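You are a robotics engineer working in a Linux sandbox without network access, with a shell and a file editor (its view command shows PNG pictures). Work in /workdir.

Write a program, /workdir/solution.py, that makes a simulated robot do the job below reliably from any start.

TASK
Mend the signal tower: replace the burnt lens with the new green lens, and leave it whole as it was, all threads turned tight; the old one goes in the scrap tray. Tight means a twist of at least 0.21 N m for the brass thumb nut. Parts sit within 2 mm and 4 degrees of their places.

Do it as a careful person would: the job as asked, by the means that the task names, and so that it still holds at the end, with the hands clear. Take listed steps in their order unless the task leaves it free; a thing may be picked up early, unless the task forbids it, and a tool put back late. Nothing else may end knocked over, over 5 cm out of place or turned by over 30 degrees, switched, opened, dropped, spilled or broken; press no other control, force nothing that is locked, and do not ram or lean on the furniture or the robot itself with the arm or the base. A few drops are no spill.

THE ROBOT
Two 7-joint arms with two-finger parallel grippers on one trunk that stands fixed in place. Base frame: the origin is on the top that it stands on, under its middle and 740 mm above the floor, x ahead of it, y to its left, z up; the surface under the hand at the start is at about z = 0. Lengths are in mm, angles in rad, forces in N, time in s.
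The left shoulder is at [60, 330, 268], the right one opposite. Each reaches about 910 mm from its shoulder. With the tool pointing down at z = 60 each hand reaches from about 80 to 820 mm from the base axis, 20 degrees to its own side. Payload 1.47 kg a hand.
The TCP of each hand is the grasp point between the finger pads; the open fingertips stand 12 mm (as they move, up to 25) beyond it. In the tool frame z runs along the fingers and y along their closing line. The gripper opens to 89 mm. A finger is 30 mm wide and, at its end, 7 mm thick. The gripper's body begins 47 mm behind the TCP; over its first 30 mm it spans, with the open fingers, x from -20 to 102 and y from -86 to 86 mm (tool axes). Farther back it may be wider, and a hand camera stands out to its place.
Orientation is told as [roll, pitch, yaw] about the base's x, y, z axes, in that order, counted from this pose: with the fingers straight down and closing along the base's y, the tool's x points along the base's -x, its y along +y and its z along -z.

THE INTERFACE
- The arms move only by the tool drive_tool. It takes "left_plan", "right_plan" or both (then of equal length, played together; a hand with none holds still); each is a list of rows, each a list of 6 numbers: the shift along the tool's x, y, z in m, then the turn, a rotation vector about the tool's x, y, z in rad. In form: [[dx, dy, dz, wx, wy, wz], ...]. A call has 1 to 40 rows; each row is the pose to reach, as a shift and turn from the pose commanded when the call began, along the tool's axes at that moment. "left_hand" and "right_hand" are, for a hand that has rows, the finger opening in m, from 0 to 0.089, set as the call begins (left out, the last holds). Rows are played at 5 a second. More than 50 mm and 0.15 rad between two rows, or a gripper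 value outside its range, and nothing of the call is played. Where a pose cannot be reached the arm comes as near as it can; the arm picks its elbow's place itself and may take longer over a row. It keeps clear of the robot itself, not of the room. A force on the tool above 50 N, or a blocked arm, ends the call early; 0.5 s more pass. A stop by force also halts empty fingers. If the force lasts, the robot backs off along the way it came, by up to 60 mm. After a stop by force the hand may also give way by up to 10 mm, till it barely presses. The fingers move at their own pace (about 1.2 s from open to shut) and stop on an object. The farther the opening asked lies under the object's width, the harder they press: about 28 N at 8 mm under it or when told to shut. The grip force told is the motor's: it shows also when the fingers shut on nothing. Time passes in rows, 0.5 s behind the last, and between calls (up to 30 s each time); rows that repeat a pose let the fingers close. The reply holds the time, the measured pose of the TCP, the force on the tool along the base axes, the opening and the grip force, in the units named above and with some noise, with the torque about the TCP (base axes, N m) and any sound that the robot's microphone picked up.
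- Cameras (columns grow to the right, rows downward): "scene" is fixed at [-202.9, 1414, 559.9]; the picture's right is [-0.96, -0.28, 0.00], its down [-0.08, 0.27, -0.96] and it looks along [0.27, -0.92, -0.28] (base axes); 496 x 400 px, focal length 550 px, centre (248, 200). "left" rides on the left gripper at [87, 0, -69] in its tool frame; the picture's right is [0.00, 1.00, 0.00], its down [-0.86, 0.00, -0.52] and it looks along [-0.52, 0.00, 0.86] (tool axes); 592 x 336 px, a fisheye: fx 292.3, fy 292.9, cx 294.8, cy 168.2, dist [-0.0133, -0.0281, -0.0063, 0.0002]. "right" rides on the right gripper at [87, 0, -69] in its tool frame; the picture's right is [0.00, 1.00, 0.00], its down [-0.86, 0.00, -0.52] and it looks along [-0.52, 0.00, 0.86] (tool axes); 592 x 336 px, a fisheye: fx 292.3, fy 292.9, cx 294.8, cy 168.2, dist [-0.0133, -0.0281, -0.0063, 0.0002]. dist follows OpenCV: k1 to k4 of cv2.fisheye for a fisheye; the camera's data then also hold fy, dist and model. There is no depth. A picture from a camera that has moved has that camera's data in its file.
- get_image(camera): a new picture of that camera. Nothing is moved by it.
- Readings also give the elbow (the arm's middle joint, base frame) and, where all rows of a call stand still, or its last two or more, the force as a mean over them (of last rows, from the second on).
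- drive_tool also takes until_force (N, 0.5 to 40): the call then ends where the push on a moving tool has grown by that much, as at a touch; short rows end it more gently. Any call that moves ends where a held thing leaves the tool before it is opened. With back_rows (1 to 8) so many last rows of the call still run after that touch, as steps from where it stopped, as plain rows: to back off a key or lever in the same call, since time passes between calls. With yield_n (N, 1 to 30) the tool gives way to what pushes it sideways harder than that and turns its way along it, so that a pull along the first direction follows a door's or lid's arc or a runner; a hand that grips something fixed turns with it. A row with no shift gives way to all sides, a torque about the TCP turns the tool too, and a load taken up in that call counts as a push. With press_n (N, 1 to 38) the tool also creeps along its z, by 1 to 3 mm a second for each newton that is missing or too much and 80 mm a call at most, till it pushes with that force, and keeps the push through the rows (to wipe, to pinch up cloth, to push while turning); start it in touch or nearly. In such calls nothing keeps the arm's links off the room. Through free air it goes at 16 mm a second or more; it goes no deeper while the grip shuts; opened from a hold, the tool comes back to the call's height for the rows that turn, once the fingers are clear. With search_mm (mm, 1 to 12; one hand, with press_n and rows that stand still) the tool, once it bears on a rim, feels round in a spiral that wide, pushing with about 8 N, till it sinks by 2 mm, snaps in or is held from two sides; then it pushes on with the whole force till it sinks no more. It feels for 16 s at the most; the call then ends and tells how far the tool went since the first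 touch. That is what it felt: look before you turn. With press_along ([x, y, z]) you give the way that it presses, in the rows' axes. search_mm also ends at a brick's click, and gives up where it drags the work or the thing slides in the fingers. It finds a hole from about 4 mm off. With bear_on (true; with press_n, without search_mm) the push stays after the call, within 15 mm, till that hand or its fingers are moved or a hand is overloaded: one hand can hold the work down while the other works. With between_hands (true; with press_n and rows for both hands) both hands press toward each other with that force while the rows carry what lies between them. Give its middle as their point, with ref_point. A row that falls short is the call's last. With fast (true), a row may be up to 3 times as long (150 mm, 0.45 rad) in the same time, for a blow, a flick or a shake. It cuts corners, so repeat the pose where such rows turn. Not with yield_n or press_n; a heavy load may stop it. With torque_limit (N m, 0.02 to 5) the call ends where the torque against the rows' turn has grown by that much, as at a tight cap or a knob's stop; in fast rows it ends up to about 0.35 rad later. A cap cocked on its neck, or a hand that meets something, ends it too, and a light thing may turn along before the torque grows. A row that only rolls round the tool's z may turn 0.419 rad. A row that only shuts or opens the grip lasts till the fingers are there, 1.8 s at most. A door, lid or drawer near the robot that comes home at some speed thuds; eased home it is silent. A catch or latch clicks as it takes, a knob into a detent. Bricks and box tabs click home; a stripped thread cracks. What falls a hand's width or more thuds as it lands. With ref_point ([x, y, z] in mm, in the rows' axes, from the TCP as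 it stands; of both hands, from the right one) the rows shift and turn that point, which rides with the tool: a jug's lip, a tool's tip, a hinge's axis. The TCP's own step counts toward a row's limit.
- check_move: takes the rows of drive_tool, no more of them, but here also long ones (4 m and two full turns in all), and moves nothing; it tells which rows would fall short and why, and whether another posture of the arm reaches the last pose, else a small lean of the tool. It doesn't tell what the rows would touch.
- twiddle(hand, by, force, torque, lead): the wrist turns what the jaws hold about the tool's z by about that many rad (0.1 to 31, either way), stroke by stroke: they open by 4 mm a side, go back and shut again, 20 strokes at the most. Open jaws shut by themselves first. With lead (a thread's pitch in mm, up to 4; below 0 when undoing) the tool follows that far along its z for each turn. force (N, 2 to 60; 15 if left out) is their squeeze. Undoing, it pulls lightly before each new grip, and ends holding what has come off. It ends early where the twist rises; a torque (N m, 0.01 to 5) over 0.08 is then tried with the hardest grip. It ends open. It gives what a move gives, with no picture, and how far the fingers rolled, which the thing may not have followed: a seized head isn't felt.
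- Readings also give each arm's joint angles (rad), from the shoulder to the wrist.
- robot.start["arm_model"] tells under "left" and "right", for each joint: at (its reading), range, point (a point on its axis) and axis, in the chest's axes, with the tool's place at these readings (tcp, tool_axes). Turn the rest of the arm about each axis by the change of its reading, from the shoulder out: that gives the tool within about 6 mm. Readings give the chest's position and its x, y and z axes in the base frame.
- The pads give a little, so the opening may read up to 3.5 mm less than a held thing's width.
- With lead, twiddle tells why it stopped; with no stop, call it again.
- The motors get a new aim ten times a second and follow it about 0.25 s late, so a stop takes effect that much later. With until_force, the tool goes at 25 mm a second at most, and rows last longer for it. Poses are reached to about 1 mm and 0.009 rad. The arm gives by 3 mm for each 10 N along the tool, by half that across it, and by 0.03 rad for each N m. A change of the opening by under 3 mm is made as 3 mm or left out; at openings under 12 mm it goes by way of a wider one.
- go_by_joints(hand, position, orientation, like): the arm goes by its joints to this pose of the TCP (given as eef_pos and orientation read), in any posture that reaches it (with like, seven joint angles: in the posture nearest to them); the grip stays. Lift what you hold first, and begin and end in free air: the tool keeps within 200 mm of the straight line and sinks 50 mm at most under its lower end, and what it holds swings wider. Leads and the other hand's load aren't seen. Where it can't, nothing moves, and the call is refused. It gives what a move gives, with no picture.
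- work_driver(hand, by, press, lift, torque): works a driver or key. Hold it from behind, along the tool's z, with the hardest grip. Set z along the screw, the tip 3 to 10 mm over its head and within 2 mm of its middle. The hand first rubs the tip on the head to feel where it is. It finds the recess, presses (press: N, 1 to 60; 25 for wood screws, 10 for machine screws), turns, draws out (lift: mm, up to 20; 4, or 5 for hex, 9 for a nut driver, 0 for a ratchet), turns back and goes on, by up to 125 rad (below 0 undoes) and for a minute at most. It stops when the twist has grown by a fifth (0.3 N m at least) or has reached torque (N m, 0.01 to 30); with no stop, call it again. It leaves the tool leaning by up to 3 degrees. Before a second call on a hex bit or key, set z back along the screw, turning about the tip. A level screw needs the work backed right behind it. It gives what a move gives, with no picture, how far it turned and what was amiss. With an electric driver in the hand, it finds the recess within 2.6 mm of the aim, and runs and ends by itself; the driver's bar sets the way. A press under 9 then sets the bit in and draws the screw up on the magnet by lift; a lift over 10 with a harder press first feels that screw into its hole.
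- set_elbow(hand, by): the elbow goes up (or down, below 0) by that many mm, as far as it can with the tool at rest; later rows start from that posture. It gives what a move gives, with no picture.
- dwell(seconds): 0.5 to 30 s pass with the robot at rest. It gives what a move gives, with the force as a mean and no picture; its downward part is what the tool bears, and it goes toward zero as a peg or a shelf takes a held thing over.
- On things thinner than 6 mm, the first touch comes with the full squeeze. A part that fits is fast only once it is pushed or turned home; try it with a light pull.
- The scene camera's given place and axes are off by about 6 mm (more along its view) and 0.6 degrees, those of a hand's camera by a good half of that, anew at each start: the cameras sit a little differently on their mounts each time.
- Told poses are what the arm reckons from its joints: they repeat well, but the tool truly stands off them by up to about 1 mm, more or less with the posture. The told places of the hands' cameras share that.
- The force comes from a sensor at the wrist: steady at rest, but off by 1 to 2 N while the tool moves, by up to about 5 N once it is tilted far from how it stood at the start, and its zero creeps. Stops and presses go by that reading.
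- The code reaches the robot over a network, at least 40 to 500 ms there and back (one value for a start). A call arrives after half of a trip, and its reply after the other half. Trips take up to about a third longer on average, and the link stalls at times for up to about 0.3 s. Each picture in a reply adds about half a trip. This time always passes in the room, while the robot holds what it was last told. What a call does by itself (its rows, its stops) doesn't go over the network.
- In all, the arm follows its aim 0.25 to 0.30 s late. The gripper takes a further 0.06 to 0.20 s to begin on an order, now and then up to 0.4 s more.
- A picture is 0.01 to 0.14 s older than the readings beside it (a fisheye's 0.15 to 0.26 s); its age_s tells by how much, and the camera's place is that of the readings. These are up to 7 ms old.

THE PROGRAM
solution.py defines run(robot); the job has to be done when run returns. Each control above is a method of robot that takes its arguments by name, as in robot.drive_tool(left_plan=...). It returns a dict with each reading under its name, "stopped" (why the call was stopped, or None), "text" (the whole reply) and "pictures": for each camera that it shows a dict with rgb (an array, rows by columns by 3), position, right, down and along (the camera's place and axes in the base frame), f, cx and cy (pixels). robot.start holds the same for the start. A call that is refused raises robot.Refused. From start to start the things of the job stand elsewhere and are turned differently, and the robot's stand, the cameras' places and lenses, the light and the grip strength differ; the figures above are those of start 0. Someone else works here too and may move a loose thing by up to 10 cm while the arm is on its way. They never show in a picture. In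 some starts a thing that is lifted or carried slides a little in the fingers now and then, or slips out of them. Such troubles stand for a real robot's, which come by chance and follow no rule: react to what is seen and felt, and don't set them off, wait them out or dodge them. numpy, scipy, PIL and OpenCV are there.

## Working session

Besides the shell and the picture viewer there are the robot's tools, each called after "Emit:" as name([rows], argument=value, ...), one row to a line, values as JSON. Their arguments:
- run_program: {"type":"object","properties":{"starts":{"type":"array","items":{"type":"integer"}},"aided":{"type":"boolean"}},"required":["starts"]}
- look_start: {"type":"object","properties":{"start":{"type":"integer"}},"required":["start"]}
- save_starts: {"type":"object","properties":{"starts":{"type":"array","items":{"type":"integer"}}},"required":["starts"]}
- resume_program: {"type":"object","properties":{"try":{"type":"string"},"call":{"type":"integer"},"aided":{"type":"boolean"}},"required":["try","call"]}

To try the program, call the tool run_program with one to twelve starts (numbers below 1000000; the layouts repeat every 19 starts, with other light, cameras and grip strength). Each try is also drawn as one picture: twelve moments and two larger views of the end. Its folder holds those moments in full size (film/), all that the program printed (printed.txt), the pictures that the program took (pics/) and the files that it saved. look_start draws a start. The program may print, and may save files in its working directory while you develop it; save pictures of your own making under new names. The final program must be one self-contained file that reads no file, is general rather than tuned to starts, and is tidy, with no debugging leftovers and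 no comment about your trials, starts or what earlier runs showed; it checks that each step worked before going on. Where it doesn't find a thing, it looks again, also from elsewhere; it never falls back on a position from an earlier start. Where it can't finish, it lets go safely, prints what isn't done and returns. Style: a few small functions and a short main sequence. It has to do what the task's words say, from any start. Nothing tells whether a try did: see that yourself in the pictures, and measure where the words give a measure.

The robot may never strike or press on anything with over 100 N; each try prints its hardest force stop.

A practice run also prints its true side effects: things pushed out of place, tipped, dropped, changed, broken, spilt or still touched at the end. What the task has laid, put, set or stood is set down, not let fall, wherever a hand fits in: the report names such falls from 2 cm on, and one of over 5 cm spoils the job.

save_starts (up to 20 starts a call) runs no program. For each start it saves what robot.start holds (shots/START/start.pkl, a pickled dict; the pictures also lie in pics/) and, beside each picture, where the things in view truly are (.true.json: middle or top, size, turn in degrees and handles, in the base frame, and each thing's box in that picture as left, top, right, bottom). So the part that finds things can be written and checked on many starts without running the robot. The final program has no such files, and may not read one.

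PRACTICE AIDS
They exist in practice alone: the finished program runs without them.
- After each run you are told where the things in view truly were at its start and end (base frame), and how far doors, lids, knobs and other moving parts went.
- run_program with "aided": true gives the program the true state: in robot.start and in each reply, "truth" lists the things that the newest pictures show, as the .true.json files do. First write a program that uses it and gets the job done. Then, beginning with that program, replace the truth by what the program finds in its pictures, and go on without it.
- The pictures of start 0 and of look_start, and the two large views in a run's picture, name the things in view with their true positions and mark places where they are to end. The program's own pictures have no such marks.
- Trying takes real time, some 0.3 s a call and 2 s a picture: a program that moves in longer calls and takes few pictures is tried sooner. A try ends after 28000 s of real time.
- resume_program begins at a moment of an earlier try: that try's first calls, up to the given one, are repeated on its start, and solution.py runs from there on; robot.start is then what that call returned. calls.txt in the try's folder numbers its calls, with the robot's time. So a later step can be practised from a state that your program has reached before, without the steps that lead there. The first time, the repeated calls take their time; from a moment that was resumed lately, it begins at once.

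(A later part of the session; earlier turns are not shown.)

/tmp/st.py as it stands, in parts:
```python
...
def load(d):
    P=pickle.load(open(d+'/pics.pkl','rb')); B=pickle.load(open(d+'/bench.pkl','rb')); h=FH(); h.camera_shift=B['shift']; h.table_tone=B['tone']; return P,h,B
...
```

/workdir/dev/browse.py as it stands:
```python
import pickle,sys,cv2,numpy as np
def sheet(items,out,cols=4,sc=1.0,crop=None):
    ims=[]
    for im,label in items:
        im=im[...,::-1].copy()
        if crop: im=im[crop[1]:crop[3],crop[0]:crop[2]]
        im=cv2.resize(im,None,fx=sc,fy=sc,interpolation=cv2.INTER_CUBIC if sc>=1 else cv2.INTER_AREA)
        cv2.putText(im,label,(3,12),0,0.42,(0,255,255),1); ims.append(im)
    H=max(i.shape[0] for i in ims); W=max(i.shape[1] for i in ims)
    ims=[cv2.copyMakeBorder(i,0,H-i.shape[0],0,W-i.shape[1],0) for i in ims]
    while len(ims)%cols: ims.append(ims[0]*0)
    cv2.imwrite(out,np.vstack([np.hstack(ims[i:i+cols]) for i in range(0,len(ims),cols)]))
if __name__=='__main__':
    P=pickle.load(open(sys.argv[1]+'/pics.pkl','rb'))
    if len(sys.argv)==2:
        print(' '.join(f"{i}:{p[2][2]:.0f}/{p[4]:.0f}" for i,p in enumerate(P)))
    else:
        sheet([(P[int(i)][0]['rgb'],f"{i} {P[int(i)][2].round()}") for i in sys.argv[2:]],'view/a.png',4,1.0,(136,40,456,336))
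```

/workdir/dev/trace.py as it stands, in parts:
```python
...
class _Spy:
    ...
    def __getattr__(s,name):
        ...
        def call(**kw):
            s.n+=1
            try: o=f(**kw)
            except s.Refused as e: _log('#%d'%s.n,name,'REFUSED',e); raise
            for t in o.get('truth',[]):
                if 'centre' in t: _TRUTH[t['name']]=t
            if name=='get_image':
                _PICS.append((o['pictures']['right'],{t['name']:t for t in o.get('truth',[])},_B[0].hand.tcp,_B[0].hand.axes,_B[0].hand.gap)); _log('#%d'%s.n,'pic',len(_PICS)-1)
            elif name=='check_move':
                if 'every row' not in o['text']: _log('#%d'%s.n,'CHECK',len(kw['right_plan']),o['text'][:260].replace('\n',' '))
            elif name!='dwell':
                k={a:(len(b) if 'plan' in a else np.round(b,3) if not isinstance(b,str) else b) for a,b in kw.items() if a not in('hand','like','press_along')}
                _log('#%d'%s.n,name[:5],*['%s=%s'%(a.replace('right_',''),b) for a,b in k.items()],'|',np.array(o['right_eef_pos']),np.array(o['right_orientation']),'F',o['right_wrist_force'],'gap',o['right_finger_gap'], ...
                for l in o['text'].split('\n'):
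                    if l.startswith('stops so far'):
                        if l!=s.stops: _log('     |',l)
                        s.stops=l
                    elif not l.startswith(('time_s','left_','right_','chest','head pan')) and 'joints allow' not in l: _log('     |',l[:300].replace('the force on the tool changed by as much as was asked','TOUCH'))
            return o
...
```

Emit:
run_program(starts=[3001,3002,3003,3004,3005,3006,3007,3008,3009,3010,3011,3012])

```text
start 3001: the program ran to its end; ended at 875 s after 345 calls; force stops 0; side effects: none; picture: runs/048_start3001/film.png
truly, at the start (base frame, mm): green lens middle [3.0, 150.0, 20.0], turned -91.0 degrees; orange lens middle [185.0, 200.0, 96.0], turned -90.0 degrees; red lens middle [185.0, 200.0, 132.0], turned -90.0 degrees; grey tower cover middle [185.0, 200.0, 157.0], turned -90.0 degrees; brass thumb nut middle [185.0, 200.0, 173.0], turned -90.0 degrees; burnt lens middle [185.0, 200.0, 60.0], turned -90.0 degrees; scrap tray top [132.0, -49.0, 4.0], turned -96.0 degrees; leaflet middle [339.0, 535.0, 133.0], turned -84.0 degrees
truly, at the end (base frame, mm): green lens middle [185.0, 200.0, 60.0], turned -102.0 degrees; orange lens middle [185.0, 200.0, 96.0], turned -93.0 degrees; red lens middle [185.0, 200.0, 132.0], turned -83.0 degrees; grey tower cover middle [185.0, 201.0, 157.0], turned -90.0 degrees; brass thumb nut middle [185.0, 200.0, 173.0], turned -8.0 degrees; burnt lens middle [132.0, -50.0, 24.0], turned -67.0 degrees; scrap tray top [132.0, -49.0, 4.0], turned -96.0 degrees; leaflet middle [339.0, 535.0, 133.0], turned -84.0 degrees; scrap tray middle [132.0, -49.0, 18.0], turned -96.0 degrees
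The tower is mended.

start 3002: the program ran to its end; ended at 963 s after 343 calls; force stops 0; side effects: none; picture: runs/048_start3002/film.png
truly, at the start (base frame, mm): green lens middle [60.0, 106.0, 20.0], turned -24.0 degrees; orange lens middle [185.0, 150.0, 96.0], turned -90.0 degrees; red lens middle [185.0, 150.0, 132.0], turned -90.0 degrees; grey tower cover middle [185.0, 150.0, 157.0], turned -90.0 degrees; brass thumb nut middle [185.0, 150.0, 173.0], turned -90.0 degrees; burnt lens middle [185.0, 150.0, 60.0], turned -90.0 degrees; scrap tray top [274.0, -138.0, 4.0], turned -106.0 degrees; leaflet middle [425.0, 445.0, 133.0], turned -89.0 degrees; scrap tray middle [274.0, -138.0, 18.0], turned -106.0 degrees
truly, at the end (base frame, mm): green lens middle [185.0, 150.0, 60.0], turned -10.0 degrees; orange lens middle [185.0, 150.0, 96.0], turned -90.0 degrees; red lens middle [185.0, 150.0, 132.0], turned -90.0 degrees; grey tower cover middle [185.0, 149.0, 157.0], turned -90.0 degrees; brass thumb nut middle [185.0, 150.0, 173.0], turned -4.0 degrees; burnt lens middle [272.0, -138.0, 24.0], turned -79.0 degrees; scrap tray top [274.0, -138.0, 4.0], turned -106.0 degrees; leaflet middle [425.0, 445.0, 133.0], turned -89.0 degrees; scrap tray middle [274.0, -138.0, 18.0], turned -106.0 degrees
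The tower is mended.

start 3003: the program ran to its end; ended at 958 s after 341 calls; force stops 0; side effects: none; picture: runs/048_start3003/film.png
truly, at the start (base frame, mm): green lens middle [150.0, -129.0, 20.0], turned -4.0 degrees; orange lens middle [185.0, 150.0, 96.0], turned -90.0 degrees; red lens middle [185.0, 150.0, 132.0], turned -90.0 degrees; grey tower cover middle [185.0, 150.0, 157.0], turned -90.0 degrees; brass thumb nut middle [185.0, 150.0, 173.0], turned -90.0 degrees; burnt lens middle [185.0, 150.0, 60.0], turned -90.0 degrees; scrap tray top [290.0, -143.0, 4.0], turned -99.0 degrees; scrap tray middle [290.0, -143.0, 18.0], turned -99.0 degrees; leaflet middle [411.0, 466.0, 133.0], turned -88.0 degrees
truly, at the end (base frame, mm): green lens middle [185.0, 150.0, 60.0], turned -39.0 degrees; orange lens middle [185.0, 150.0, 96.0], turned -91.0 degrees; red lens middle [185.0, 151.0, 132.0], turned -91.0 degrees; grey tower cover middle [185.0, 149.0, 157.0], turned -90.0 degrees; brass thumb nut middle [185.0, 150.0, 173.0], turned -178.0 degrees; burnt lens middle [291.0, -142.0, 24.0], turned -68.0 degrees; scrap tray top [290.0, -143.0, 4.0], turned -99.0 degrees; leaflet middle [411.0, 466.0, 133.0], turned -88.0 degrees; scrap tray middle [290.0, -143.0, 18.0], turned -99.0 degrees
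Stopped, as the nut stands too high. Not done: fit and tighten the nut

start 3004: the program ran to its end; ended at 1011 s after 335 calls; force stops 0; side effects: none; picture: runs/048_start3004/film.png
truly, at the start (base frame, mm): green lens middle [297.0, 184.0, 20.0], turned 64.0 degrees; orange lens middle [185.0, 200.0, 96.0], turned -90.0 degrees; red lens middle [185.0, 200.0, 132.0], turned -90.0 degrees; grey tower cover middle [185.0, 200.0, 157.0], turned -90.0 degrees; brass thumb nut middle [185.0, 200.0, 173.0], turned -90.0 degrees; burnt lens middle [185.0, 200.0, 60.0], turned -90.0 degrees; scrap tray top [169.0, -38.0, 4.0], turned -80.0 degrees; leaflet middle [351.0, 520.0, 133.0], turned -73.0 degrees; scrap tray middle [169.0, -38.0, 18.0], turned -80.0 degrees
truly, at the end (base frame, mm): green lens middle [185.0, 201.0, 60.0], turned 64.0 degrees; orange lens middle [185.0, 201.0, 96.0], turned -90.0 degrees; red lens middle [185.0, 201.0, 132.0], turned -90.0 degrees; grey tower cover middle [184.0, 200.0, 157.0], turned -90.0 degrees; brass thumb nut middle [185.0, 200.0, 173.0], turned -12.0 degrees; burnt lens middle [166.0, -38.0, 24.0], turned -22.0 degrees; scrap tray top [169.0, -38.0, 4.0], turned -80.0 degrees; leaflet middle [351.0, 520.0, 133.0], turned -73.0 degrees; scrap tray middle [169.0, -38.0, 18.0], turned -80.0 degrees
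The tower is mended.

start 3005: the program ran to its end; ended at 1032 s after 339 calls; force stops 0; side effects: none; picture: runs/048_start3005/film.png
truly, at the start (base frame, mm): green lens middle [37.0, -175.0, 20.0], turned 98.0 degrees; orange lens middle [185.0, 0.0, 96.0], turned -90.0 degrees; red lens middle [185.0, 0.0, 132.0], turned -90.0 degrees; grey tower cover middle [185.0, 0.0, 157.0], turned -90.0 degrees; brass thumb nut middle [185.0, 0.0, 173.0], turned -90.0 degrees; burnt lens middle [185.0, 0.0, 60.0], turned -90.0 degrees; scrap tray top [251.0, -191.0, 4.0], turned -106.0 degrees; scrap tray middle [251.0, -191.0, 18.0], turned -106.0 degrees
truly, at the end (base frame, mm): green lens middle [185.0, 1.0, 60.0], turned -4.0 degrees; orange lens middle [185.0, 0.0, 96.0], turned -91.0 degrees; red lens middle [184.0, 0.0, 132.0], turned -94.0 degrees; grey tower cover middle [184.0, 0.0, 157.0], turned -94.0 degrees; brass thumb nut middle [185.0, 0.0, 173.0], turned 24.0 degrees; burnt lens middle [252.0, -191.0, 24.0], turned -45.0 degrees; scrap tray top [251.0, -191.0, 4.0], turned -106.0 degrees; scrap tray middle [251.0, -191.0, 18.0], turned -106.0 degrees; leaflet middle [335.0, 352.0, 133.0], turned -108.0 degrees
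The tower is mended.

start 3006: the program ran to its end; ended at 909 s after 336 calls; force stops 0; side effects: none; picture: runs/048_start3006/film.png
truly, at the start (base frame, mm): green lens middle [25.0, -131.0, 20.0], turned -3.0 degrees; orange lens middle [185.0, 150.0, 96.0], turned -90.0 degrees; red lens middle [185.0, 150.0, 132.0], turned -90.0 degrees; grey tower cover middle [185.0, 150.0, 157.0], turned -90.0 degrees; brass thumb nut middle [185.0, 150.0, 173.0], turned -90.0 degrees; burnt lens middle [185.0, 150.0, 60.0], turned -90.0 degrees; scrap tray top [141.0, -1.0, 4.0], turned 90.0 degrees; leaflet middle [293.0, 468.0, 133.0], turned -88.0 degrees
truly, at the end (base frame, mm): green lens middle [184.0, 150.0, 60.0], turned -81.0 degrees; orange lens middle [185.0, 151.0, 96.0], turned -80.0 degrees; red lens middle [185.0, 150.0, 132.0], turned -91.0 degrees; grey tower cover middle [184.0, 150.0, 157.0], turned -91.0 degrees; brass thumb nut middle [185.0, 150.0, 173.0], turned -8.0 degrees; burnt lens middle [144.0, -1.0, 24.0], turned -68.0 degrees; scrap tray top [141.0, -1.0, 4.0], turned 90.0 degrees; scrap tray middle [141.0, -1.0, 18.0], turned 90.0 degrees; leaflet middle [293.0, 468.0, 133.0], turned -88.0 degrees
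The tower is mended.

start 3007: the program ran to its end; ended at 1249 s after 591 calls; force stops 0; side effects: none; picture: runs/048_start3007/film.png
truly, at the start (base frame, mm): green lens middle [115.0, -215.0, 20.0], turned 28.0 degrees; orange lens middle [135.0, 50.0, 96.0], turned -90.0 degrees; red lens middle [135.0, 50.0, 132.0], turned -90.0 degrees; grey tower cover middle [135.0, 50.0, 157.0], turned -90.0 degrees; brass thumb nut middle [135.0, 50.0, 173.0], turned -90.0 degrees; burnt lens middle [135.0, 50.0, 60.0], turned -90.0 degrees; scrap tray top [212.0, -90.0, 4.0], turned -164.0 degrees; scrap tray middle [212.0, -90.0, 18.0], turned -164.0 degrees; leaflet middle [306.0, 368.0, 133.0], turned -83.0 degrees
truly, at the end (base frame, mm): green lens middle [135.0, 50.0, 60.0], turned -35.0 degrees; orange lens middle [135.0, 50.0, 96.0], turned 111.0 degrees; red lens middle [135.0, 50.0, 132.0], turned -92.0 degrees; grey tower cover middle [135.0, 50.0, 157.0], turned -29.0 degrees; brass thumb nut middle [135.0, 50.0, 173.0], turned -79.0 degrees; burnt lens middle [442.0, -233.0, 24.0], turned 143.0 degrees; scrap tray top [417.0, -221.0, 4.0], turned 68.0 degrees; leaflet middle [306.0, 368.0, 133.0], turned -83.0 degrees
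The orange lens: it slipped out of the fingers; trying again.
The orange lens: it slipped out of the fingers; trying again.
The orange lens: something lies in its place; trying again.
The orange lens: something lies in its place; trying again.
The cover: it is not where it was; trying again.
The nut: it is not where it was; trying again.
The tower is mended.

start 3008: the program ran to its end; ended at 984 s after 394 calls; force stops 0; side effects: none; picture: runs/048_start3008/film.png
truly, at the start (base frame, mm): green lens middle [177.0, -246.0, 20.0], turned 12.0 degrees; orange lens middle [185.0, 0.0, 96.0], turned -90.0 degrees; red lens middle [185.0, 0.0, 132.0], turned -90.0 degrees; grey tower cover middle [185.0, 0.0, 157.0], turned -90.0 degrees; brass thumb nut middle [185.0, 0.0, 173.0], turned -90.0 degrees; burnt lens middle [185.0, 0.0, 60.0], turned -90.0 degrees; scrap tray top [293.0, -157.0, 4.0], turned -101.0 degrees; scrap tray middle [293.0, -157.0, 18.0], turned -101.0 degrees; leaflet middle [318.0, 322.0, 133.0], turned -107.0 degrees
truly, at the end (base frame, mm): green lens middle [185.0, 0.0, 60.0], turned -42.0 degrees; orange lens middle [186.0, 0.0, 96.0], turned -95.0 degrees; red lens middle [185.0, 1.0, 132.0], turned -90.0 degrees; grey tower cover middle [185.0, 1.0, 157.0], turned -91.0 degrees; brass thumb nut middle [185.0, 0.0, 173.0], turned -158.0 degrees; burnt lens middle [293.0, -157.0, 24.0], turned -45.0 degrees; scrap tray top [293.0, -157.0, 4.0], turned -101.0 degrees; scrap tray middle [293.0, -157.0, 18.0], turned -101.0 degrees; leaflet middle [318.0, 322.0, 133.0], turned -107.0 degrees
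The nut: it slipped out of the fingers; trying again.
The tower is mended.

start 3009: the program ran to its end; ended at 931 s after 371 calls; force stops 0; side effects: none; picture: runs/048_start3009/film.png
truly, at the start (base frame, mm): green lens middle [103.0, 136.0, 20.0], turned -165.0 degrees; orange lens middle [135.0, 50.0, 96.0], turned -90.0 degrees; red lens middle [135.0, 50.0, 132.0], turned -90.0 degrees; grey tower cover middle [135.0, 50.0, 157.0], turned -90.0 degrees; brass thumb nut middle [135.0, 50.0, 173.0], turned -90.0 degrees; burnt lens middle [135.0, 50.0, 60.0], turned -90.0 degrees; scrap tray top [48.0, -160.0, 4.0], turned 25.0 degrees; leaflet middle [321.0, 406.0, 133.0], turned -92.0 degrees
truly, at the end (base frame, mm): green lens middle [135.0, 50.0, 60.0], turned -86.0 degrees; orange lens middle [136.0, 50.0, 96.0], turned -90.0 degrees; red lens middle [135.0, 50.0, 132.0], turned -90.0 degrees; grey tower cover middle [135.0, 50.0, 157.0], turned -90.0 degrees; brass thumb nut middle [135.0, 50.0, 173.0], turned 25.0 degrees; burnt lens middle [46.0, -157.0, 24.0], turned 101.0 degrees; scrap tray top [48.0, -160.0, 4.0], turned 25.0 degrees; leaflet middle [321.0, 406.0, 133.0], turned -92.0 degrees; scrap tray middle [48.0, -160.0, 18.0], turned 25.0 degrees
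The tower is mended.

start 3010: the program ran to its end; ended at 985 s after 347 calls; force stops 0; side effects: none; picture: runs/048_start3010/film.png
truly, at the start (base frame, mm): green lens middle [131.0, 72.0, 20.0], turned 105.0 degrees; orange lens middle [185.0, 200.0, 96.0], turned -90.0 degrees; red lens middle [185.0, 200.0, 132.0], turned -90.0 degrees; grey tower cover middle [185.0, 200.0, 157.0], turned -90.0 degrees; brass thumb nut middle [185.0, 200.0, 173.0], turned -90.0 degrees; burnt lens middle [185.0, 200.0, 60.0], turned -90.0 degrees; scrap tray top [152.0, -109.0, 4.0], turned -150.0 degrees; leaflet middle [361.0, 550.0, 133.0], turned -105.0 degrees; scrap tray middle [152.0, -109.0, 18.0], turned -150.0 degrees
truly, at the end (base frame, mm): green lens middle [185.0, 200.0, 60.0], turned 84.0 degrees; orange lens middle [185.0, 200.0, 96.0], turned -94.0 degrees; red lens middle [185.0, 199.0, 132.0], turned -91.0 degrees; grey tower cover middle [185.0, 200.0, 157.0], turned -90.0 degrees; brass thumb nut middle [185.0, 200.0, 173.0], turned -12.0 degrees; burnt lens middle [152.0, -110.0, 24.0], turned -71.0 degrees; scrap tray top [152.0, -109.0, 4.0], turned -150.0 degrees; leaflet middle [361.0, 550.0, 133.0], turned -105.0 degrees; scrap tray middle [152.0, -109.0, 18.0], turned -150.0 degrees
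The orange lens: it slipped out of the fingers; trying again.
The tower is mended.

start 3011: the simulator could not run this start; take another

start 3012: the program ran to its end; ended at 935 s after 335 calls; force stops 0; side effects: none; picture: runs/048_start3012/film.png
truly, at the start (base frame, mm): green lens middle [206.0, 24.0, 20.0], turned 42.0 degrees; orange lens middle [135.0, 150.0, 96.0], turned -90.0 degrees; red lens middle [135.0, 150.0, 132.0], turned -90.0 degrees; grey tower cover middle [135.0, 150.0, 157.0], turned -90.0 degrees; brass thumb nut middle [135.0, 150.0, 173.0], turned -90.0 degrees; burnt lens middle [135.0, 150.0, 60.0], turned -90.0 degrees; scrap tray top [43.0, -145.0, 4.0], turned -10.0 degrees; leaflet middle [315.0, 488.0, 133.0], turned -76.0 degrees
truly, at the end (base frame, mm): green lens middle [135.0, 150.0, 60.0], turned -37.0 degrees; orange lens middle [135.0, 150.0, 96.0], turned -92.0 degrees; red lens middle [135.0, 151.0, 132.0], turned -91.0 degrees; grey tower cover middle [135.0, 151.0, 157.0], turned -136.0 degrees; brass thumb nut middle [135.0, 150.0, 173.0], turned 46.0 degrees; burnt lens middle [43.0, -145.0, 24.0], turned 22.0 degrees; scrap tray top [43.0, -145.0, 4.0], turned -10.0 degrees; leaflet middle [315.0, 488.0, 133.0], turned -76.0 degrees; scrap tray middle [43.0, -145.0, 18.0], turned -10.0 degrees
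The tower is mended.
```

```bash
cd /workdir && ls runs/048_start3003 runs/048_start3003/pics | head -80; tail -n 45 runs/048_start3003/calls.txt | cut -c1-330
```

```text
runs/048_start3003:
calls.txt
film
film.png
pics
printed.txt
solution.py

runs/048_start3003/pics:
000_left.json
000_left.png
000_right.json
000_right.png
000_scene.json
000_scene.png
008_right.json
008_right.png
013_right.json
013_right.png
018_right.json
018_right.png
022_right.json
022_right.png
027_right.json
027_right.png
032_right.json
032_right.png
037_right.json
037_right.png
041_right.json
041_right.png
047_right.json
047_right.png
052_right.json
052_right.png
062_right.json
062_right.png
067_right.json
067_right.png
071_right.json
071_right.png
076_right.json
076_right.png
081_right.json
081_right.png
087_right.json
087_right.png
095_right.json
095_right.png
163_right.json
163_right.png
171_right.json
171_right.png
181_right.json
181_right.png
189_right.json
189_right.png
200_right.json
200_right.png
207_right.json
207_right.png
218_right.json
218_right.png
226_right.json
226_right.png
236_right.json
236_right.png
239_right.json
239_right.png
245_right.json
245_right.png
260_right.json
260_right.png
267_right.json
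267_right.png
280_right.json
280_right.png
286_right.json
286_right.png
296_right.json
297 744.6 s twiddle
298 748.0 s drive_tool
299 751.1 s drive_tool
300 760.0 s twiddle
301 763.4 s drive_tool
302 766.5 s drive_tool
303 775.4 s twiddle
304 778.8 s drive_tool
305 781.9 s drive_tool
306 790.9 s twiddle
307 794.2 s drive_tool
308 797.4 s drive_tool
309 806.3 s twiddle
310 809.6 s drive_tool
311 812.8 s drive_tool
312 821.8 s twiddle
313 825.1 s drive_tool
314 828.2 s drive_tool
315 837.2 s twiddle
316 840.6 s drive_tool
317 843.8 s drive_tool
318 852.4 s twiddle
319 855.8 s drive_tool
320 858.9 s drive_tool
321 867.8 s twiddle
322 871.2 s drive_tool
323 874.3 s drive_tool
324 883.3 s twiddle
325 886.6 s drive_tool
326 889.8 s drive_tool
327 903.0 s twiddle
328 904.4 s drive_tool
329 916.0 s twiddle
330 919.4 s drive_tool
331 922.5 s drive_tool
332 933.9 s twiddle
333 937.2 s drive_tool
334 940.4 s drive_tool
335 950.7 s twiddle
336 951.6 s drive_tool
337 953.1 s drive_tool
338 954.3 s dwell
339 954.5 s get_image
340 956.2 s drive_tool
341 957.9 s drive_tool
```

View /workdir/runs/048_start3003/film.png

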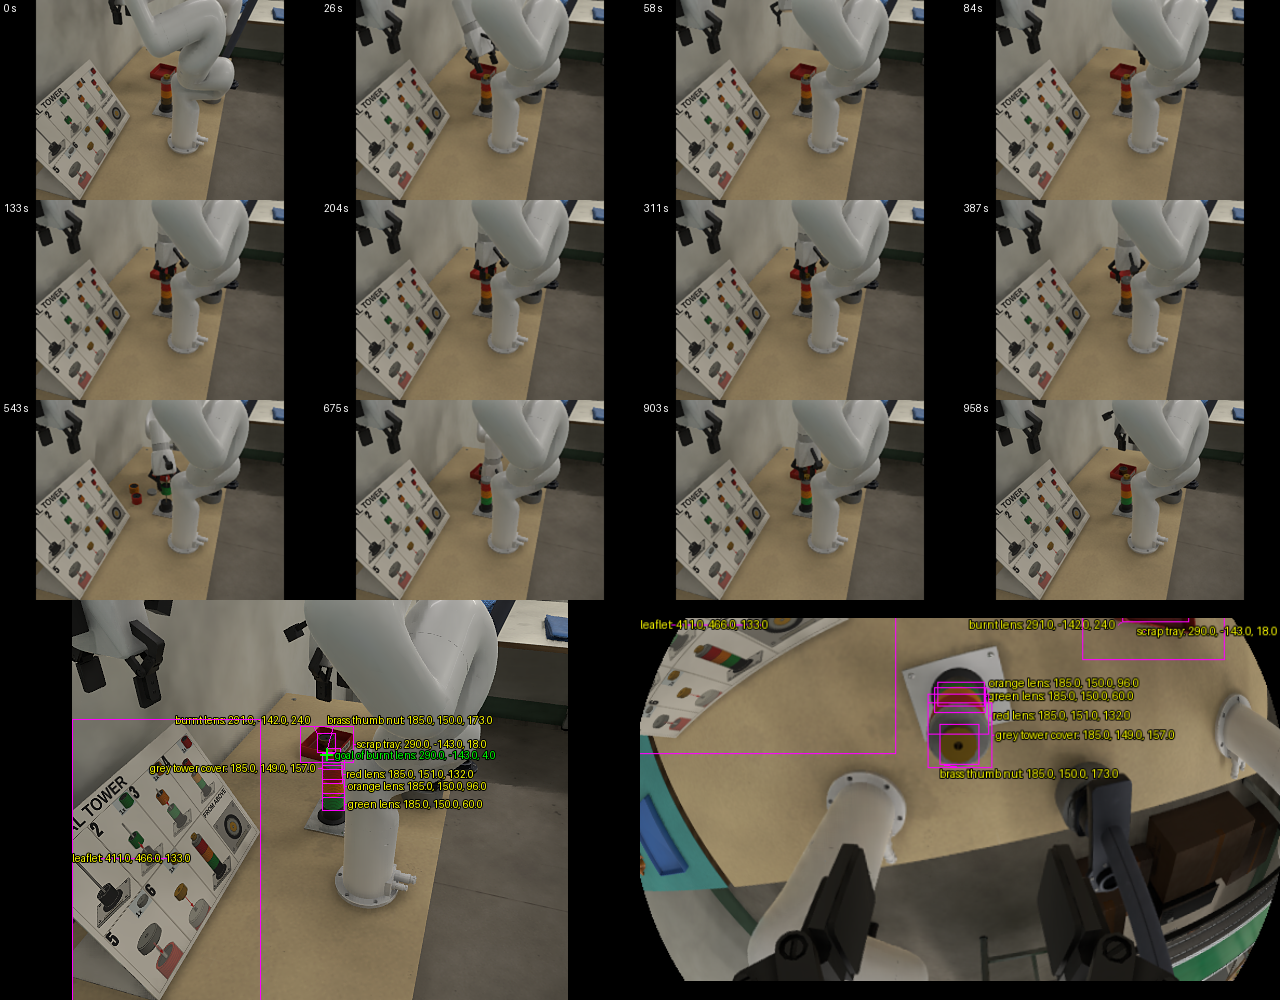

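View /workdir/runs/048_start3007/film.png

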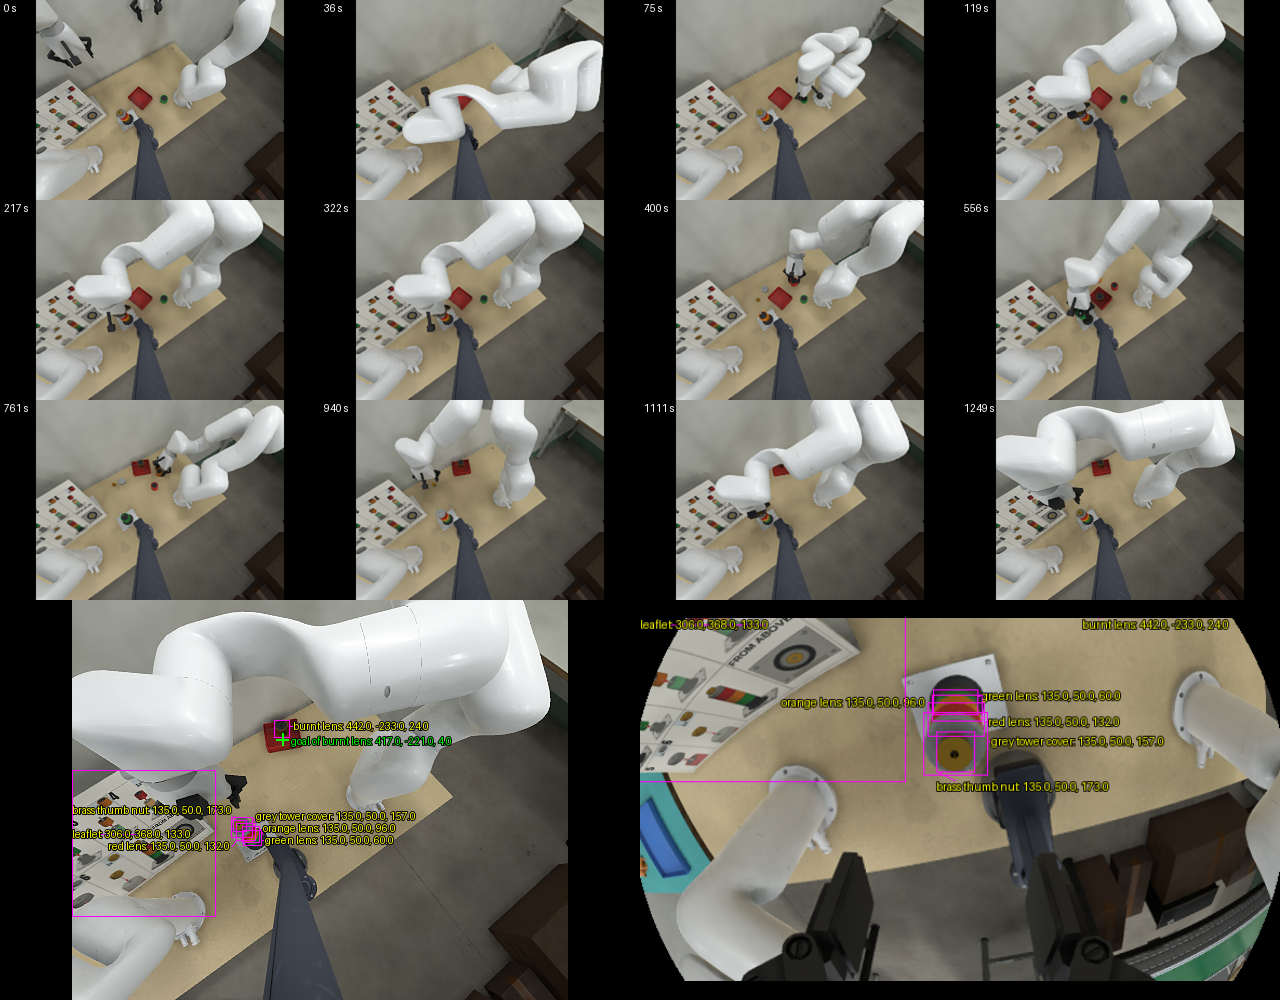

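```bash
cd /workdir && awk '$2>540 && $2<800' runs/048_start3007/calls.txt | tr '\n' ';' | sed 's/ s / /g; s/drive_tool/D/g; s/check_move/c/g; s/get_image/IMG/g'; echo; ls runs/048_start3007/pics | grep png | tr '\n' ' '; cat dev/trace.py; cat dev/ev.sh; cat /tmp/cr.py
```

```text
265 540.5 D;266 543.6 D;267 545.0 D;268 545.1 c;269 549.3 D;270 555.5 D;271 561.8 D;272 563.0 D;273 564.1 D;274 565.1 dwell;275 565.2 IMG;276 565.5 c;277 570.5 D;278 571.3 D;279 572.1 D;280 573.2 dwell;281 573.3 IMG;282 574.4 D;283 577.4 D;284 578.8 D;285 578.9 c;286 581.0 D;287 582.5 D;288 582.6 c;289 585.8 D;290 587.0 set_elbow;291 587.8 go_by_joints;292 587.9 c;293 590.3 D;294 591.4 dwell;295 591.5 IMG;296 591.8 c;297 594.8 D;298 595.9 dwell;299 595.9 IMG;300 596.2 c;301 598.5 D;302 599.6 dwell;303 599.7 IMG;304 599.9 c;305 602.1 D;306 603.2 dwell;307 603.3 IMG;308 604.6 c;309 607.8 D;310 608.9 dwell;311 609.0 IMG;312 609.2 c;313 612.4 D;314 615.4 D;315 616.5 dwell;316 616.6 IMG;317 617.5 c;318 621.3 D;319 624.9 D;320 625.9 D;321 626.7 D;322 627.8 dwell;323 627.9 IMG;324 629.0 D;325 632.0 D;326 637.6 D;327 637.9 c;328 643.1 D;329 648.3 D;330 649.1 D;331 654.0 D;332 655.3 D;333 656.3 D;334 657.4 dwell;335 657.4 IMG;336 657.8 c;337 662.0 D;338 666.0 D;339 667.0 D;340 667.8 D;341 668.9 dwell;342 669.0 IMG;343 670.0 D;344 673.0 D;345 674.5 D;346 674.6 c;347 677.8 D;348 681.0 D;349 681.8 D;350 684.7 D;351 684.8 c;352 690.0 D;353 690.9 D;354 693.5 D;355 693.6 c;356 698.8 D;357 699.6 D;358 704.1 D;359 705.3 D;360 706.3 D;361 707.4 dwell;362 707.5 IMG;363 708.5 D;364 708.6 c;365 713.4 D;366 718.2 D;367 719.4 set_elbow;368 720.2 go_by_joints;369 720.3 c;370 722.7 D;371 723.8 dwell;372 723.9 IMG;373 724.1 c;374 727.3 D;375 728.4 dwell;376 728.5 IMG;377 728.7 c;378 731.0 D;379 732.1 dwell;380 732.2 IMG;381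 732.4 c;382 734.6 D;383 735.7 dwell;384 735.8 IMG;385 737.0 c;386 740.6 D;387 741.7 dwell;388 741.8 IMG;389 742.0 c;390 745.2 D;391 748.2 D;392 749.3 dwell;393 749.4 IMG;394 750.2 c;395 754.0 D;396 754.8 D;397 755.6 D;398 756.7 dwell;399 756.8 IMG;400 757.8 D;401 760.8 D;402 762.2 D;403 762.3 c;404 762.4 c;405 767.9 D;406 771.0 D;407 783.6 D;408 785.8 D;409 787.0 D;410 788.0 D;411 789.1 dwell;412 789.2 IMG;413 789.5 c;414 793.9 D;415 794.7 D;416 795.5 D;417 796.6 dwell;418 796.7 IMG;419 797.7 D;
000_left.png 000_right.png 000_scene.png 008_right.png 013_right.png 017_right.png 022_right.png 027_right.png 032_right.png 037_right.png 041_right.png 046_right.png 051_right.png 060_right.png 065_right.png 069_right.png 074_right.png 080_right.png 104_right.png 111_right.png 176_right.png 184_right.png 194_right.png 202_right.png 213_right.png 221_right.png 237_right.png 241_right.png 245_right.png 249_right.png 253_right.png 259_right.png 265_right.png 277_right.png 284_right.png 295_right.png 297_right.png 303_right.png 315_right.png 321_right.png 336_right.png 340_right.png 344_right.png 348_right.png 352_right.png 357_right.png 365_right.png 378_right.png 385_right.png 406_right.png 417_right.png 421_right.png 425_right.png 429_right.png 433_right.png 438_right.png 444_right.png 458_right.png 464_right.png 477_right.png 483_right.png 493_right.png 497_right.png 501_right.png 505_right.png 509_right.png 514_right.png 520_right.png 531_right.png 537_right.png 546_right.png 550_right.png 554_right.png 558_right.png 563_right.png 568_right.png 574_right.png 586_right.png 644_right.png 

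# ---- practice tracing
import pickle as _pk, sys as _sys, traceback as _tb, time as _time
np.set_printoptions(suppress=True,precision=2,linewidth=220)
_LOG=None; _PICS=[]; _TRUTH={}; _B=[]
_NAME={'nut':'brass thumb nut','cover':'grey tower cover'}
def _log(*a): _LOG.write(' '.join(map(str,a))+'\n'); _LOG.flush()
class _Spy:
    def __init__(s,r): s._r=r; s.start=r.start; s.Refused=r.Refused; s.n=0; s.stops=''; s.last=r.start
    def __getattr__(s,name):
        f=getattr(s._r,name)
        def call(**kw):
            s.n+=1
            try: o=f(**kw)
            except s.Refused as e: _log('#%d'%s.n,name,'REFUSED',e); raise
            for t in o.get('truth',[]):
                if 'centre' in t: _TRUTH[t['name']]=t
            if name=='get_image':
                _PICS.append((o['pictures']['right'],{t['name']:t for t in o.get('truth',[])},_B[0].hand.tcp,_B[0].hand.axes,_B[0].hand.gap)); _log('#%d'%s.n,'pic',len(_PICS)-1)
            elif name=='check_move':
                if 'every row' not in o['text']: _log('#%d'%s.n,'CHECK',len(kw['right_plan']),o['text'][:260].replace('\n',' '))
            elif name!='dwell':
                k={a:(len(b) if 'plan' in a else np.round(b,3) if not isinstance(b,str) else b) for a,b in kw.items() if a not in('hand','like','press_along')}
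                _log('#%d'%s.n,name[:5],*['%s=%s'%(a.replace('right_',''),b) for a,b in k.items()],'|',np.array(o['right_eef_pos']),np.array(o['right_orientation']),'F',o['right_wrist_force'],'gap',o['right_finger_gap'],'q',np.round(o['right_joint angles'],1),'t',o['time_s'])
                for l in o['text'].split('\n'):
                    if l.startswith('stops so far'):
                        if l!=s.stops: _log('     |',l)
                        s.stops=l
                    elif not l.startswith(('time_s','left_','right_','chest','head pan')) and 'joints allow' not in l: _log('     |',l[:300].replace('the force on the tool changed by as much as was asked','TOUCH'))
            return o
        return call
def _wrap(name,after=None):
    f=globals()[name]
    def g(*a,**k):
        part=next((x for x in a if isinstance(x,Part)),None)
        if after is None: _log('==',name,part.name if part else '')
        try: r=f(*a,**k)
        except (Mishap,Stuck) as e: _log('EVENT',name,part.name if part else '',e); raise
        if after: after(a[0],part,r)
        return r
    globals()[name]=g
def _err(p):
    t=_TRUTH.get(_NAME.get(p.name,p.name))
    return '' if t is None or p.centre is None else 'err %s tilt %s'%(p.centre-t['centre'],t['tilt'])
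_fit=fit; _Q=[0]
def fit(*a,**k):
    r=_fit(*a,**k); _Q[0]=round(float(r[0]),2); return r
for _n in('pick','set_aside','scrap','mount','locate','unscrew','screw_on','survey','withdraw'): _wrap(_n)
_wrap('confirm',lambda b,p,r:_log('SEE confirm',p.name,p.centre,p.axis,'moved %.1f'%r,'q',_Q[0],_err(p)))
_wrap('study',lambda b,p,r:_log('SEE study',p.name,round(float(r[0]),2),r[1],r[2],'true',[_TRUTH.get(_NAME.get(p.name,p.name),{}).get(k) for k in('centre','tilt')]))
_wrap('candidates',lambda b,p,r:_log('SEE cand',p.name,[c.round() for c in r]))
_wrap('rise_on_rod',lambda b,p,r:_log('SEE rod',p.name,r and round(r,1),'was',round(b.usual_rise.get(p.seat,99),1),'q',_Q[0],_TRUTH.get(_NAME.get(p.name,p.name),{}).get('centre')))
_wrap('calibrate',lambda b,p,r:_log('SEE cal',b.tower,b.hand.camera_shift))
_wrap('find_tray',lambda b,p,r:_log('SEE tray',r,b.tray,_TRUTH.get('scrap tray',{}).get('centre')))
_run=run; _Bench=Bench
class Bench(_Bench):
    def __init__(s,h): _Bench.__init__(s,h); _B.append(s)
def run(robot):
    global _LOG
    _LOG=open('log.txt','w')
    try: globals().get('probe',_run)(_Spy(robot))
    except Exception: _log('EVENT crash',_tb.format_exc()); print(_tb.format_exc()[-600:])
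    finally:
        _pk.dump(_PICS,open('pics.pkl','wb'))
        b=_B[0]; _pk.dump(dict(shift=b.hand.camera_shift,tone=b.hand.table_tone,tower=b.tower,tray=b.tray,rim=b.tray_rim,bare=b.bare,tall=b.tall,rise=b.usual_rise,parts=[(p.centre,p.axis) for p in b.parts]),open('bench.pkl','wb'))
#!/bin/bash
# events with the sightings that follow them
for d in "$@"; do echo "--- $d"; awk '/^EVENT/{n=1} n&&/^(EVENT|SEE (study|cand|confirm|rod))/{print} /^SEE rod/{n=0}' $d/log.txt | sed -E 's/ +/ /g; s/array//g; s/\. / /g; s/SEE //' | cut -c1-150; done
import sys; sys.path.insert(0,'/tmp')
from st import *
it=[]
for a in sys.argv[1:]:
    d,pi,ii=a.split(':'); P,h,B=load('runs/'+d); part=tower_parts()[int(pi)]
    for i in map(int,ii.split(',')):
        r=P[i]; t=next(P[j][1][NAMES[int(pi)]] for j in range(i,-1,-1) if NAMES[int(pi)] in P[j][1])
        v=mk(h,r); c=np.array(t['centre']); u=v.project(c).astype(int); k=int((part.radius+25)*300/np.linalg.norm(c-v.eye)); sl=np.s_[max(0,u[1]-k):u[1]+k,max(0,u[0]-k):u[0]+k]
        m=v.match.copy(); m[0]=0.001; m[INDEX['hole']]=0
        it+=[(cv2.resize((255*(r[0]['rgb'][sl]/255)**.7).astype(np.uint8),(300,300),interpolation=cv2.INTER_CUBIC),f"{d}:{i} tilt{t['tilt']} {c}"),(cv2.resize(PAL[m.argmax(0)][sl],(300,300),interpolation=cv2.INTER_NEAREST),'')]
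        print(d,i,identify([v],part,c[:2]))
sheet(it,'view/a.png',4,1)
```

```bash
cd /workdir && ls runs/048_start3007/film; cat runs/048_start3007/printed.txt; grep -n get_image runs/048_start3007/calls.txt | awk '{print $1,$2}' | tr '\n' ';'; python3 - <<'E'
import cv2,glob,json,numpy as np
fs=sorted(glob.glob('runs/048_start3007/pics/*_right.png'))
print(len(fs))
print(open(fs[30].replace('.png','.json')).read()[:600])
sel=[f for f in fs if 280<=int(f.split('/')[-1][:3])<=430]
ims=[]
for f in sel:
    im=cv2.resize(cv2.imread(f),(395,224)); j=json.load(open(f.replace('.png','.json')))
    cv2.putText(im,f.split('/')[-1][:3]+' '+str(np.round(j['position']).astype(int).tolist()),(5,15),0,0.5,(0,255,255),1); ims.append(im)
while len(ims)%4: ims.append(ims[0]*0)
cv2.imwrite('view/a.png',np.vstack([np.hstack(ims[i:i+4]) for i in range(0,len(ims),4)]))
E
```

```text
00_0s.png
01_36s.png
02_75s.png
03_119s.png
04_217s.png
05_322s.png
06_400s.png
07_556s.png
08_761s.png
09_940s.png
10_1111s.png
11_1249s.png
The orange lens: it slipped out of the fingers; trying again.
The orange lens: it slipped out of the fingers; trying again.
The orange lens: something lies in its place; trying again.
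The orange lens: something lies in its place; trying again.
The cover: it is not where it was; trying again.
The nut: it is not where it was; trying again.
The tower is mended.
7:7 8.4;11:11 13.0;15:15 16.6;19:19 20.4;23:23 25.1;27:27 30.0;31:31 35.8;35:35 39.2;39:39 44.1;43:43 49.1;51:51 57.9;55:55 62.4;59:59 66.1;63:63 69.8;68:68 75.9;90:90 92.1;96:96 100.6;145:145 352.1;152:152 361.9;162:162 379.7;169:169 390.2;179:179 409.0;186:186 421.6;201:201 447.3;205:205 451.9;209:209 455.5;213:213 459.1;217:217 464.9;222:222 472.5;228:228 480.4;239:239 497.3;246:246 510.7;256:256 532.2;258:258 533.6;264:264 539.5;275:275 565.2;281:281 573.3;295:295 591.5;299:299 595.9;303:303 599.7;307:307 603.3;311:311 609.0;316:316 616.6;323:323 627.9;335:335 657.4;342:342 669.0;362:362 707.5;372:372 723.9;376:376 728.5;380:380 732.2;384:384 735.8;388:388 741.8;393:393 749.4;399:399 756.8;412:412 789.2;418:418 796.7;430:430 835.0;436:436 842.4;445:445 852.7;449:449 857.1;453:453 860.7;457:457 864.4;461:461 871.9;466:466 879.5;472:472 887.8;482:482 906.8;488:488 913.8;497:497 923.9;501:501 928.3;505:505 931.9;509:509 935.6;513:513 941.0;518:518 948.7;524:524 957.6;536:536 981.3;589:589 1246.2;77
{"position": [354.9, -96.5, 198.4], "right": [0.9226, 0.3859, -0.0005], "down": [0.3858, -0.9222, 0.023], "along": [0.0084, -0.0214, -0.9997], "f": 292.3, "cx": 294.8, "cy": 168.2, "fy": 292.9, "dist": [-0.0133, -0.0281, -0.0063, 0.0002], "model": "fisheye", "age_s": 0.194}
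```

View /workdir/view/a.png

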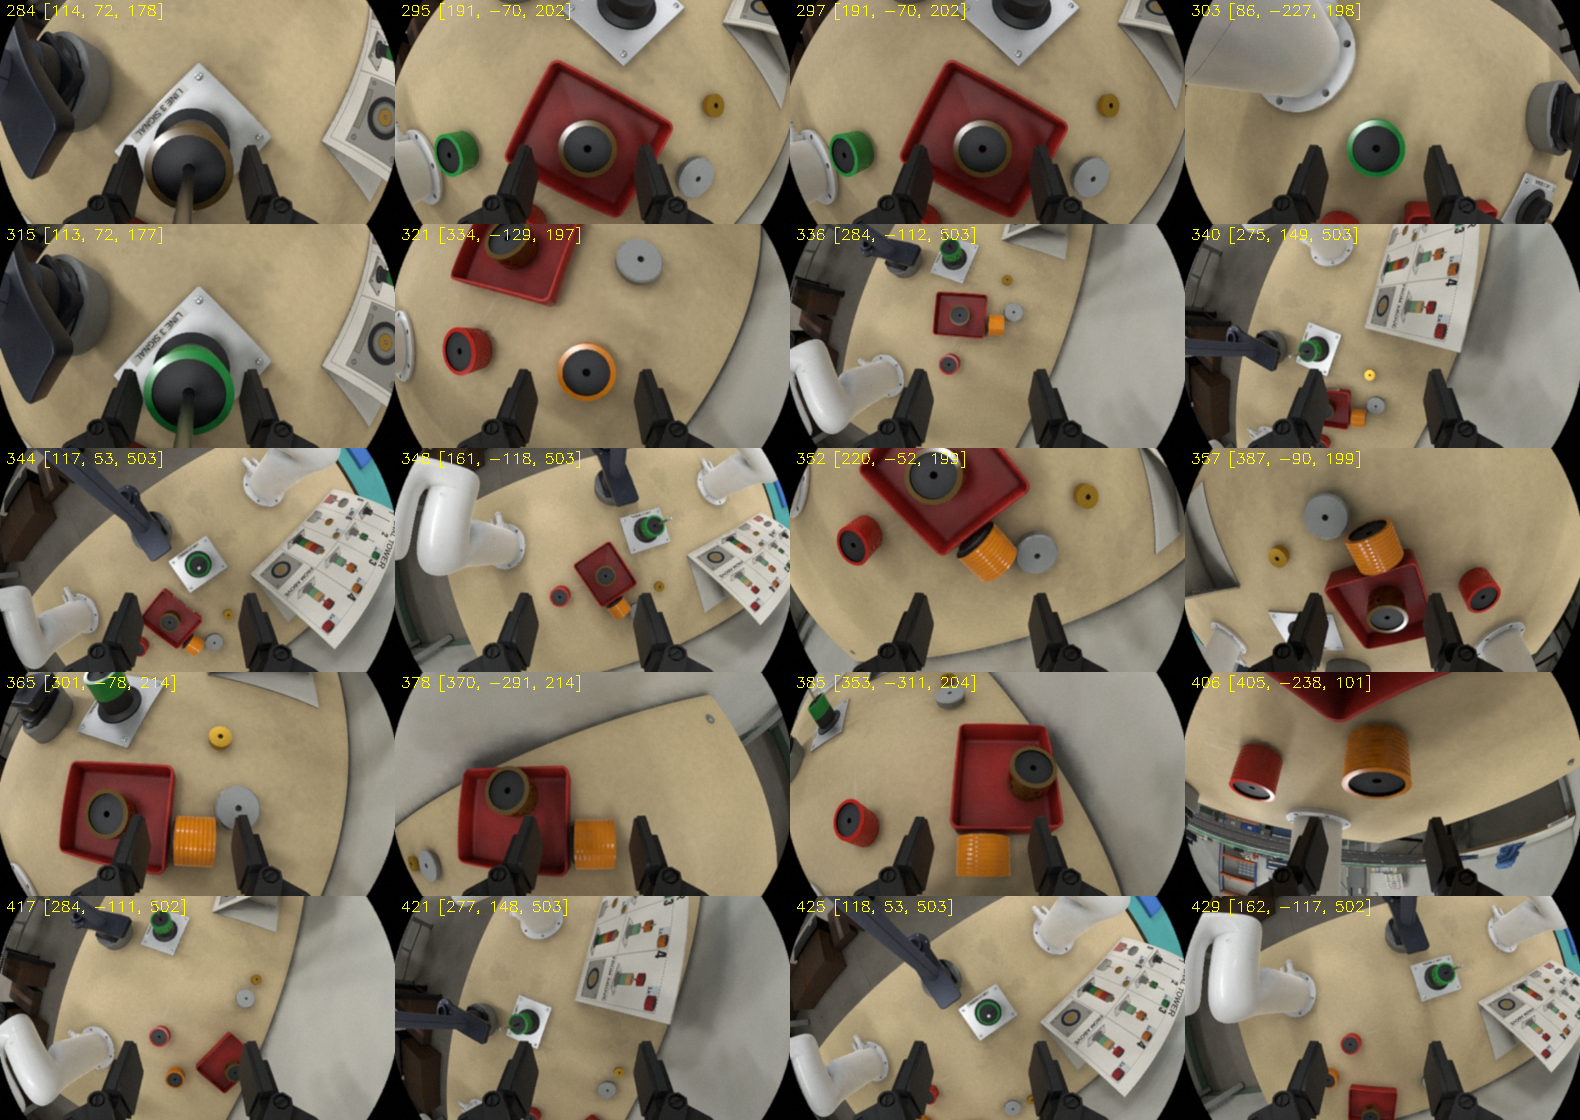

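```bash
cd /workdir && ls runs/048_start3003/pics | grep png | tail -5; cat /tmp/st.py; python3 - <<'E'
import cv2,glob,json,numpy as np
fs=sorted(glob.glob('runs/048_start3003/pics/*_right.png'))
sel=[f for f in fs if f.split('/')[-1][:3]=='095']+fs[-2:]
ims=[]
for f in sel:
    im=cv2.imread(f); j=json.load(open(f.replace('.png','.json'))); print(f,j['position'],j['along'])
    ims.append(cv2.resize(im[90:290,195:395],(500,500),interpolation=cv2.INTER_CUBIC))
cv2.imwrite('view/a.png',np.hstack(ims))
E
```

```text
303_right.png
313_right.png
319_right.png
330_right.png
389_right.png
import sys; sys.path.insert(0,'/tmp')
from off import *
from browse import sheet
PAL=np.array([(0,0,0),(200,180,130),(40,40,90),(255,255,255),(150,160,190),(230,200,40),(120,80,30),(255,140,0),(255,0,0),(0,200,0)],np.uint8)
NAMES=['brass thumb nut','grey tower cover','red lens','orange lens','burnt lens','green lens']
def load(d):
    P=pickle.load(open(d+'/pics.pkl','rb')); B=pickle.load(open(d+'/bench.pkl','rb')); h=FH(); h.camera_shift=B['shift']; h.table_tone=B['tone']; return P,h,B
if __name__=='__main__':
  it=[]
  for a in sys.argv[1:]:
    d,pi,lo=a.split(':'); P,h,B=load(glob.glob('runs/'+d+'*')[0]); part=tower_parts()[int(pi)]; n=0
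    for i,r in enumerate(P):
        t=r[1].get(NAMES[int(pi)])
        if i>=int(lo) and n<2 and t and t['centre'][2]<45 and np.linalg.norm(np.array(t['centre'])-r[2])<200 and np.linalg.norm((np.array(t['centre'])-r[2])[:2])<60:
            v=mk(h,r); c=np.array(t['centre']); u=v.project(c).astype(int); k=int((part.radius+25)*300/np.linalg.norm(c-v.eye)); sl=np.s_[max(0,u[1]-k):u[1]+k,u[0]-k:u[0]+k]
            m=v.match.copy(); m[0]=0.001; m[INDEX['hole']]=0; n+=1
            it+=[(cv2.resize(r[0]['rgb'][sl],(300,300),interpolation=cv2.INTER_CUBIC),f"{d}:{i} tilt{t['tilt']} {c}"),(cv2.resize(PAL[m.argmax(0)][sl],(300,300),interpolation=cv2.INTER_NEAREST),'')]
            print(d,i,identify([v],part,c[:2]))
  sheet(it,'view/a.png',4,1)
runs/048_start3003/pics/095_right.png [269.2, 129.5, 261.7] [-0.4982, 0.1317, -0.857]
runs/048_start3003/pics/330_right.png [136.8, 223.3, 267.7] [0.2947, -0.4271, -0.8548]
runs/048_start3003/pics/389_right.png [269.7, 129.3, 261.7] [-0.5005, 0.1334, -0.8554]
```

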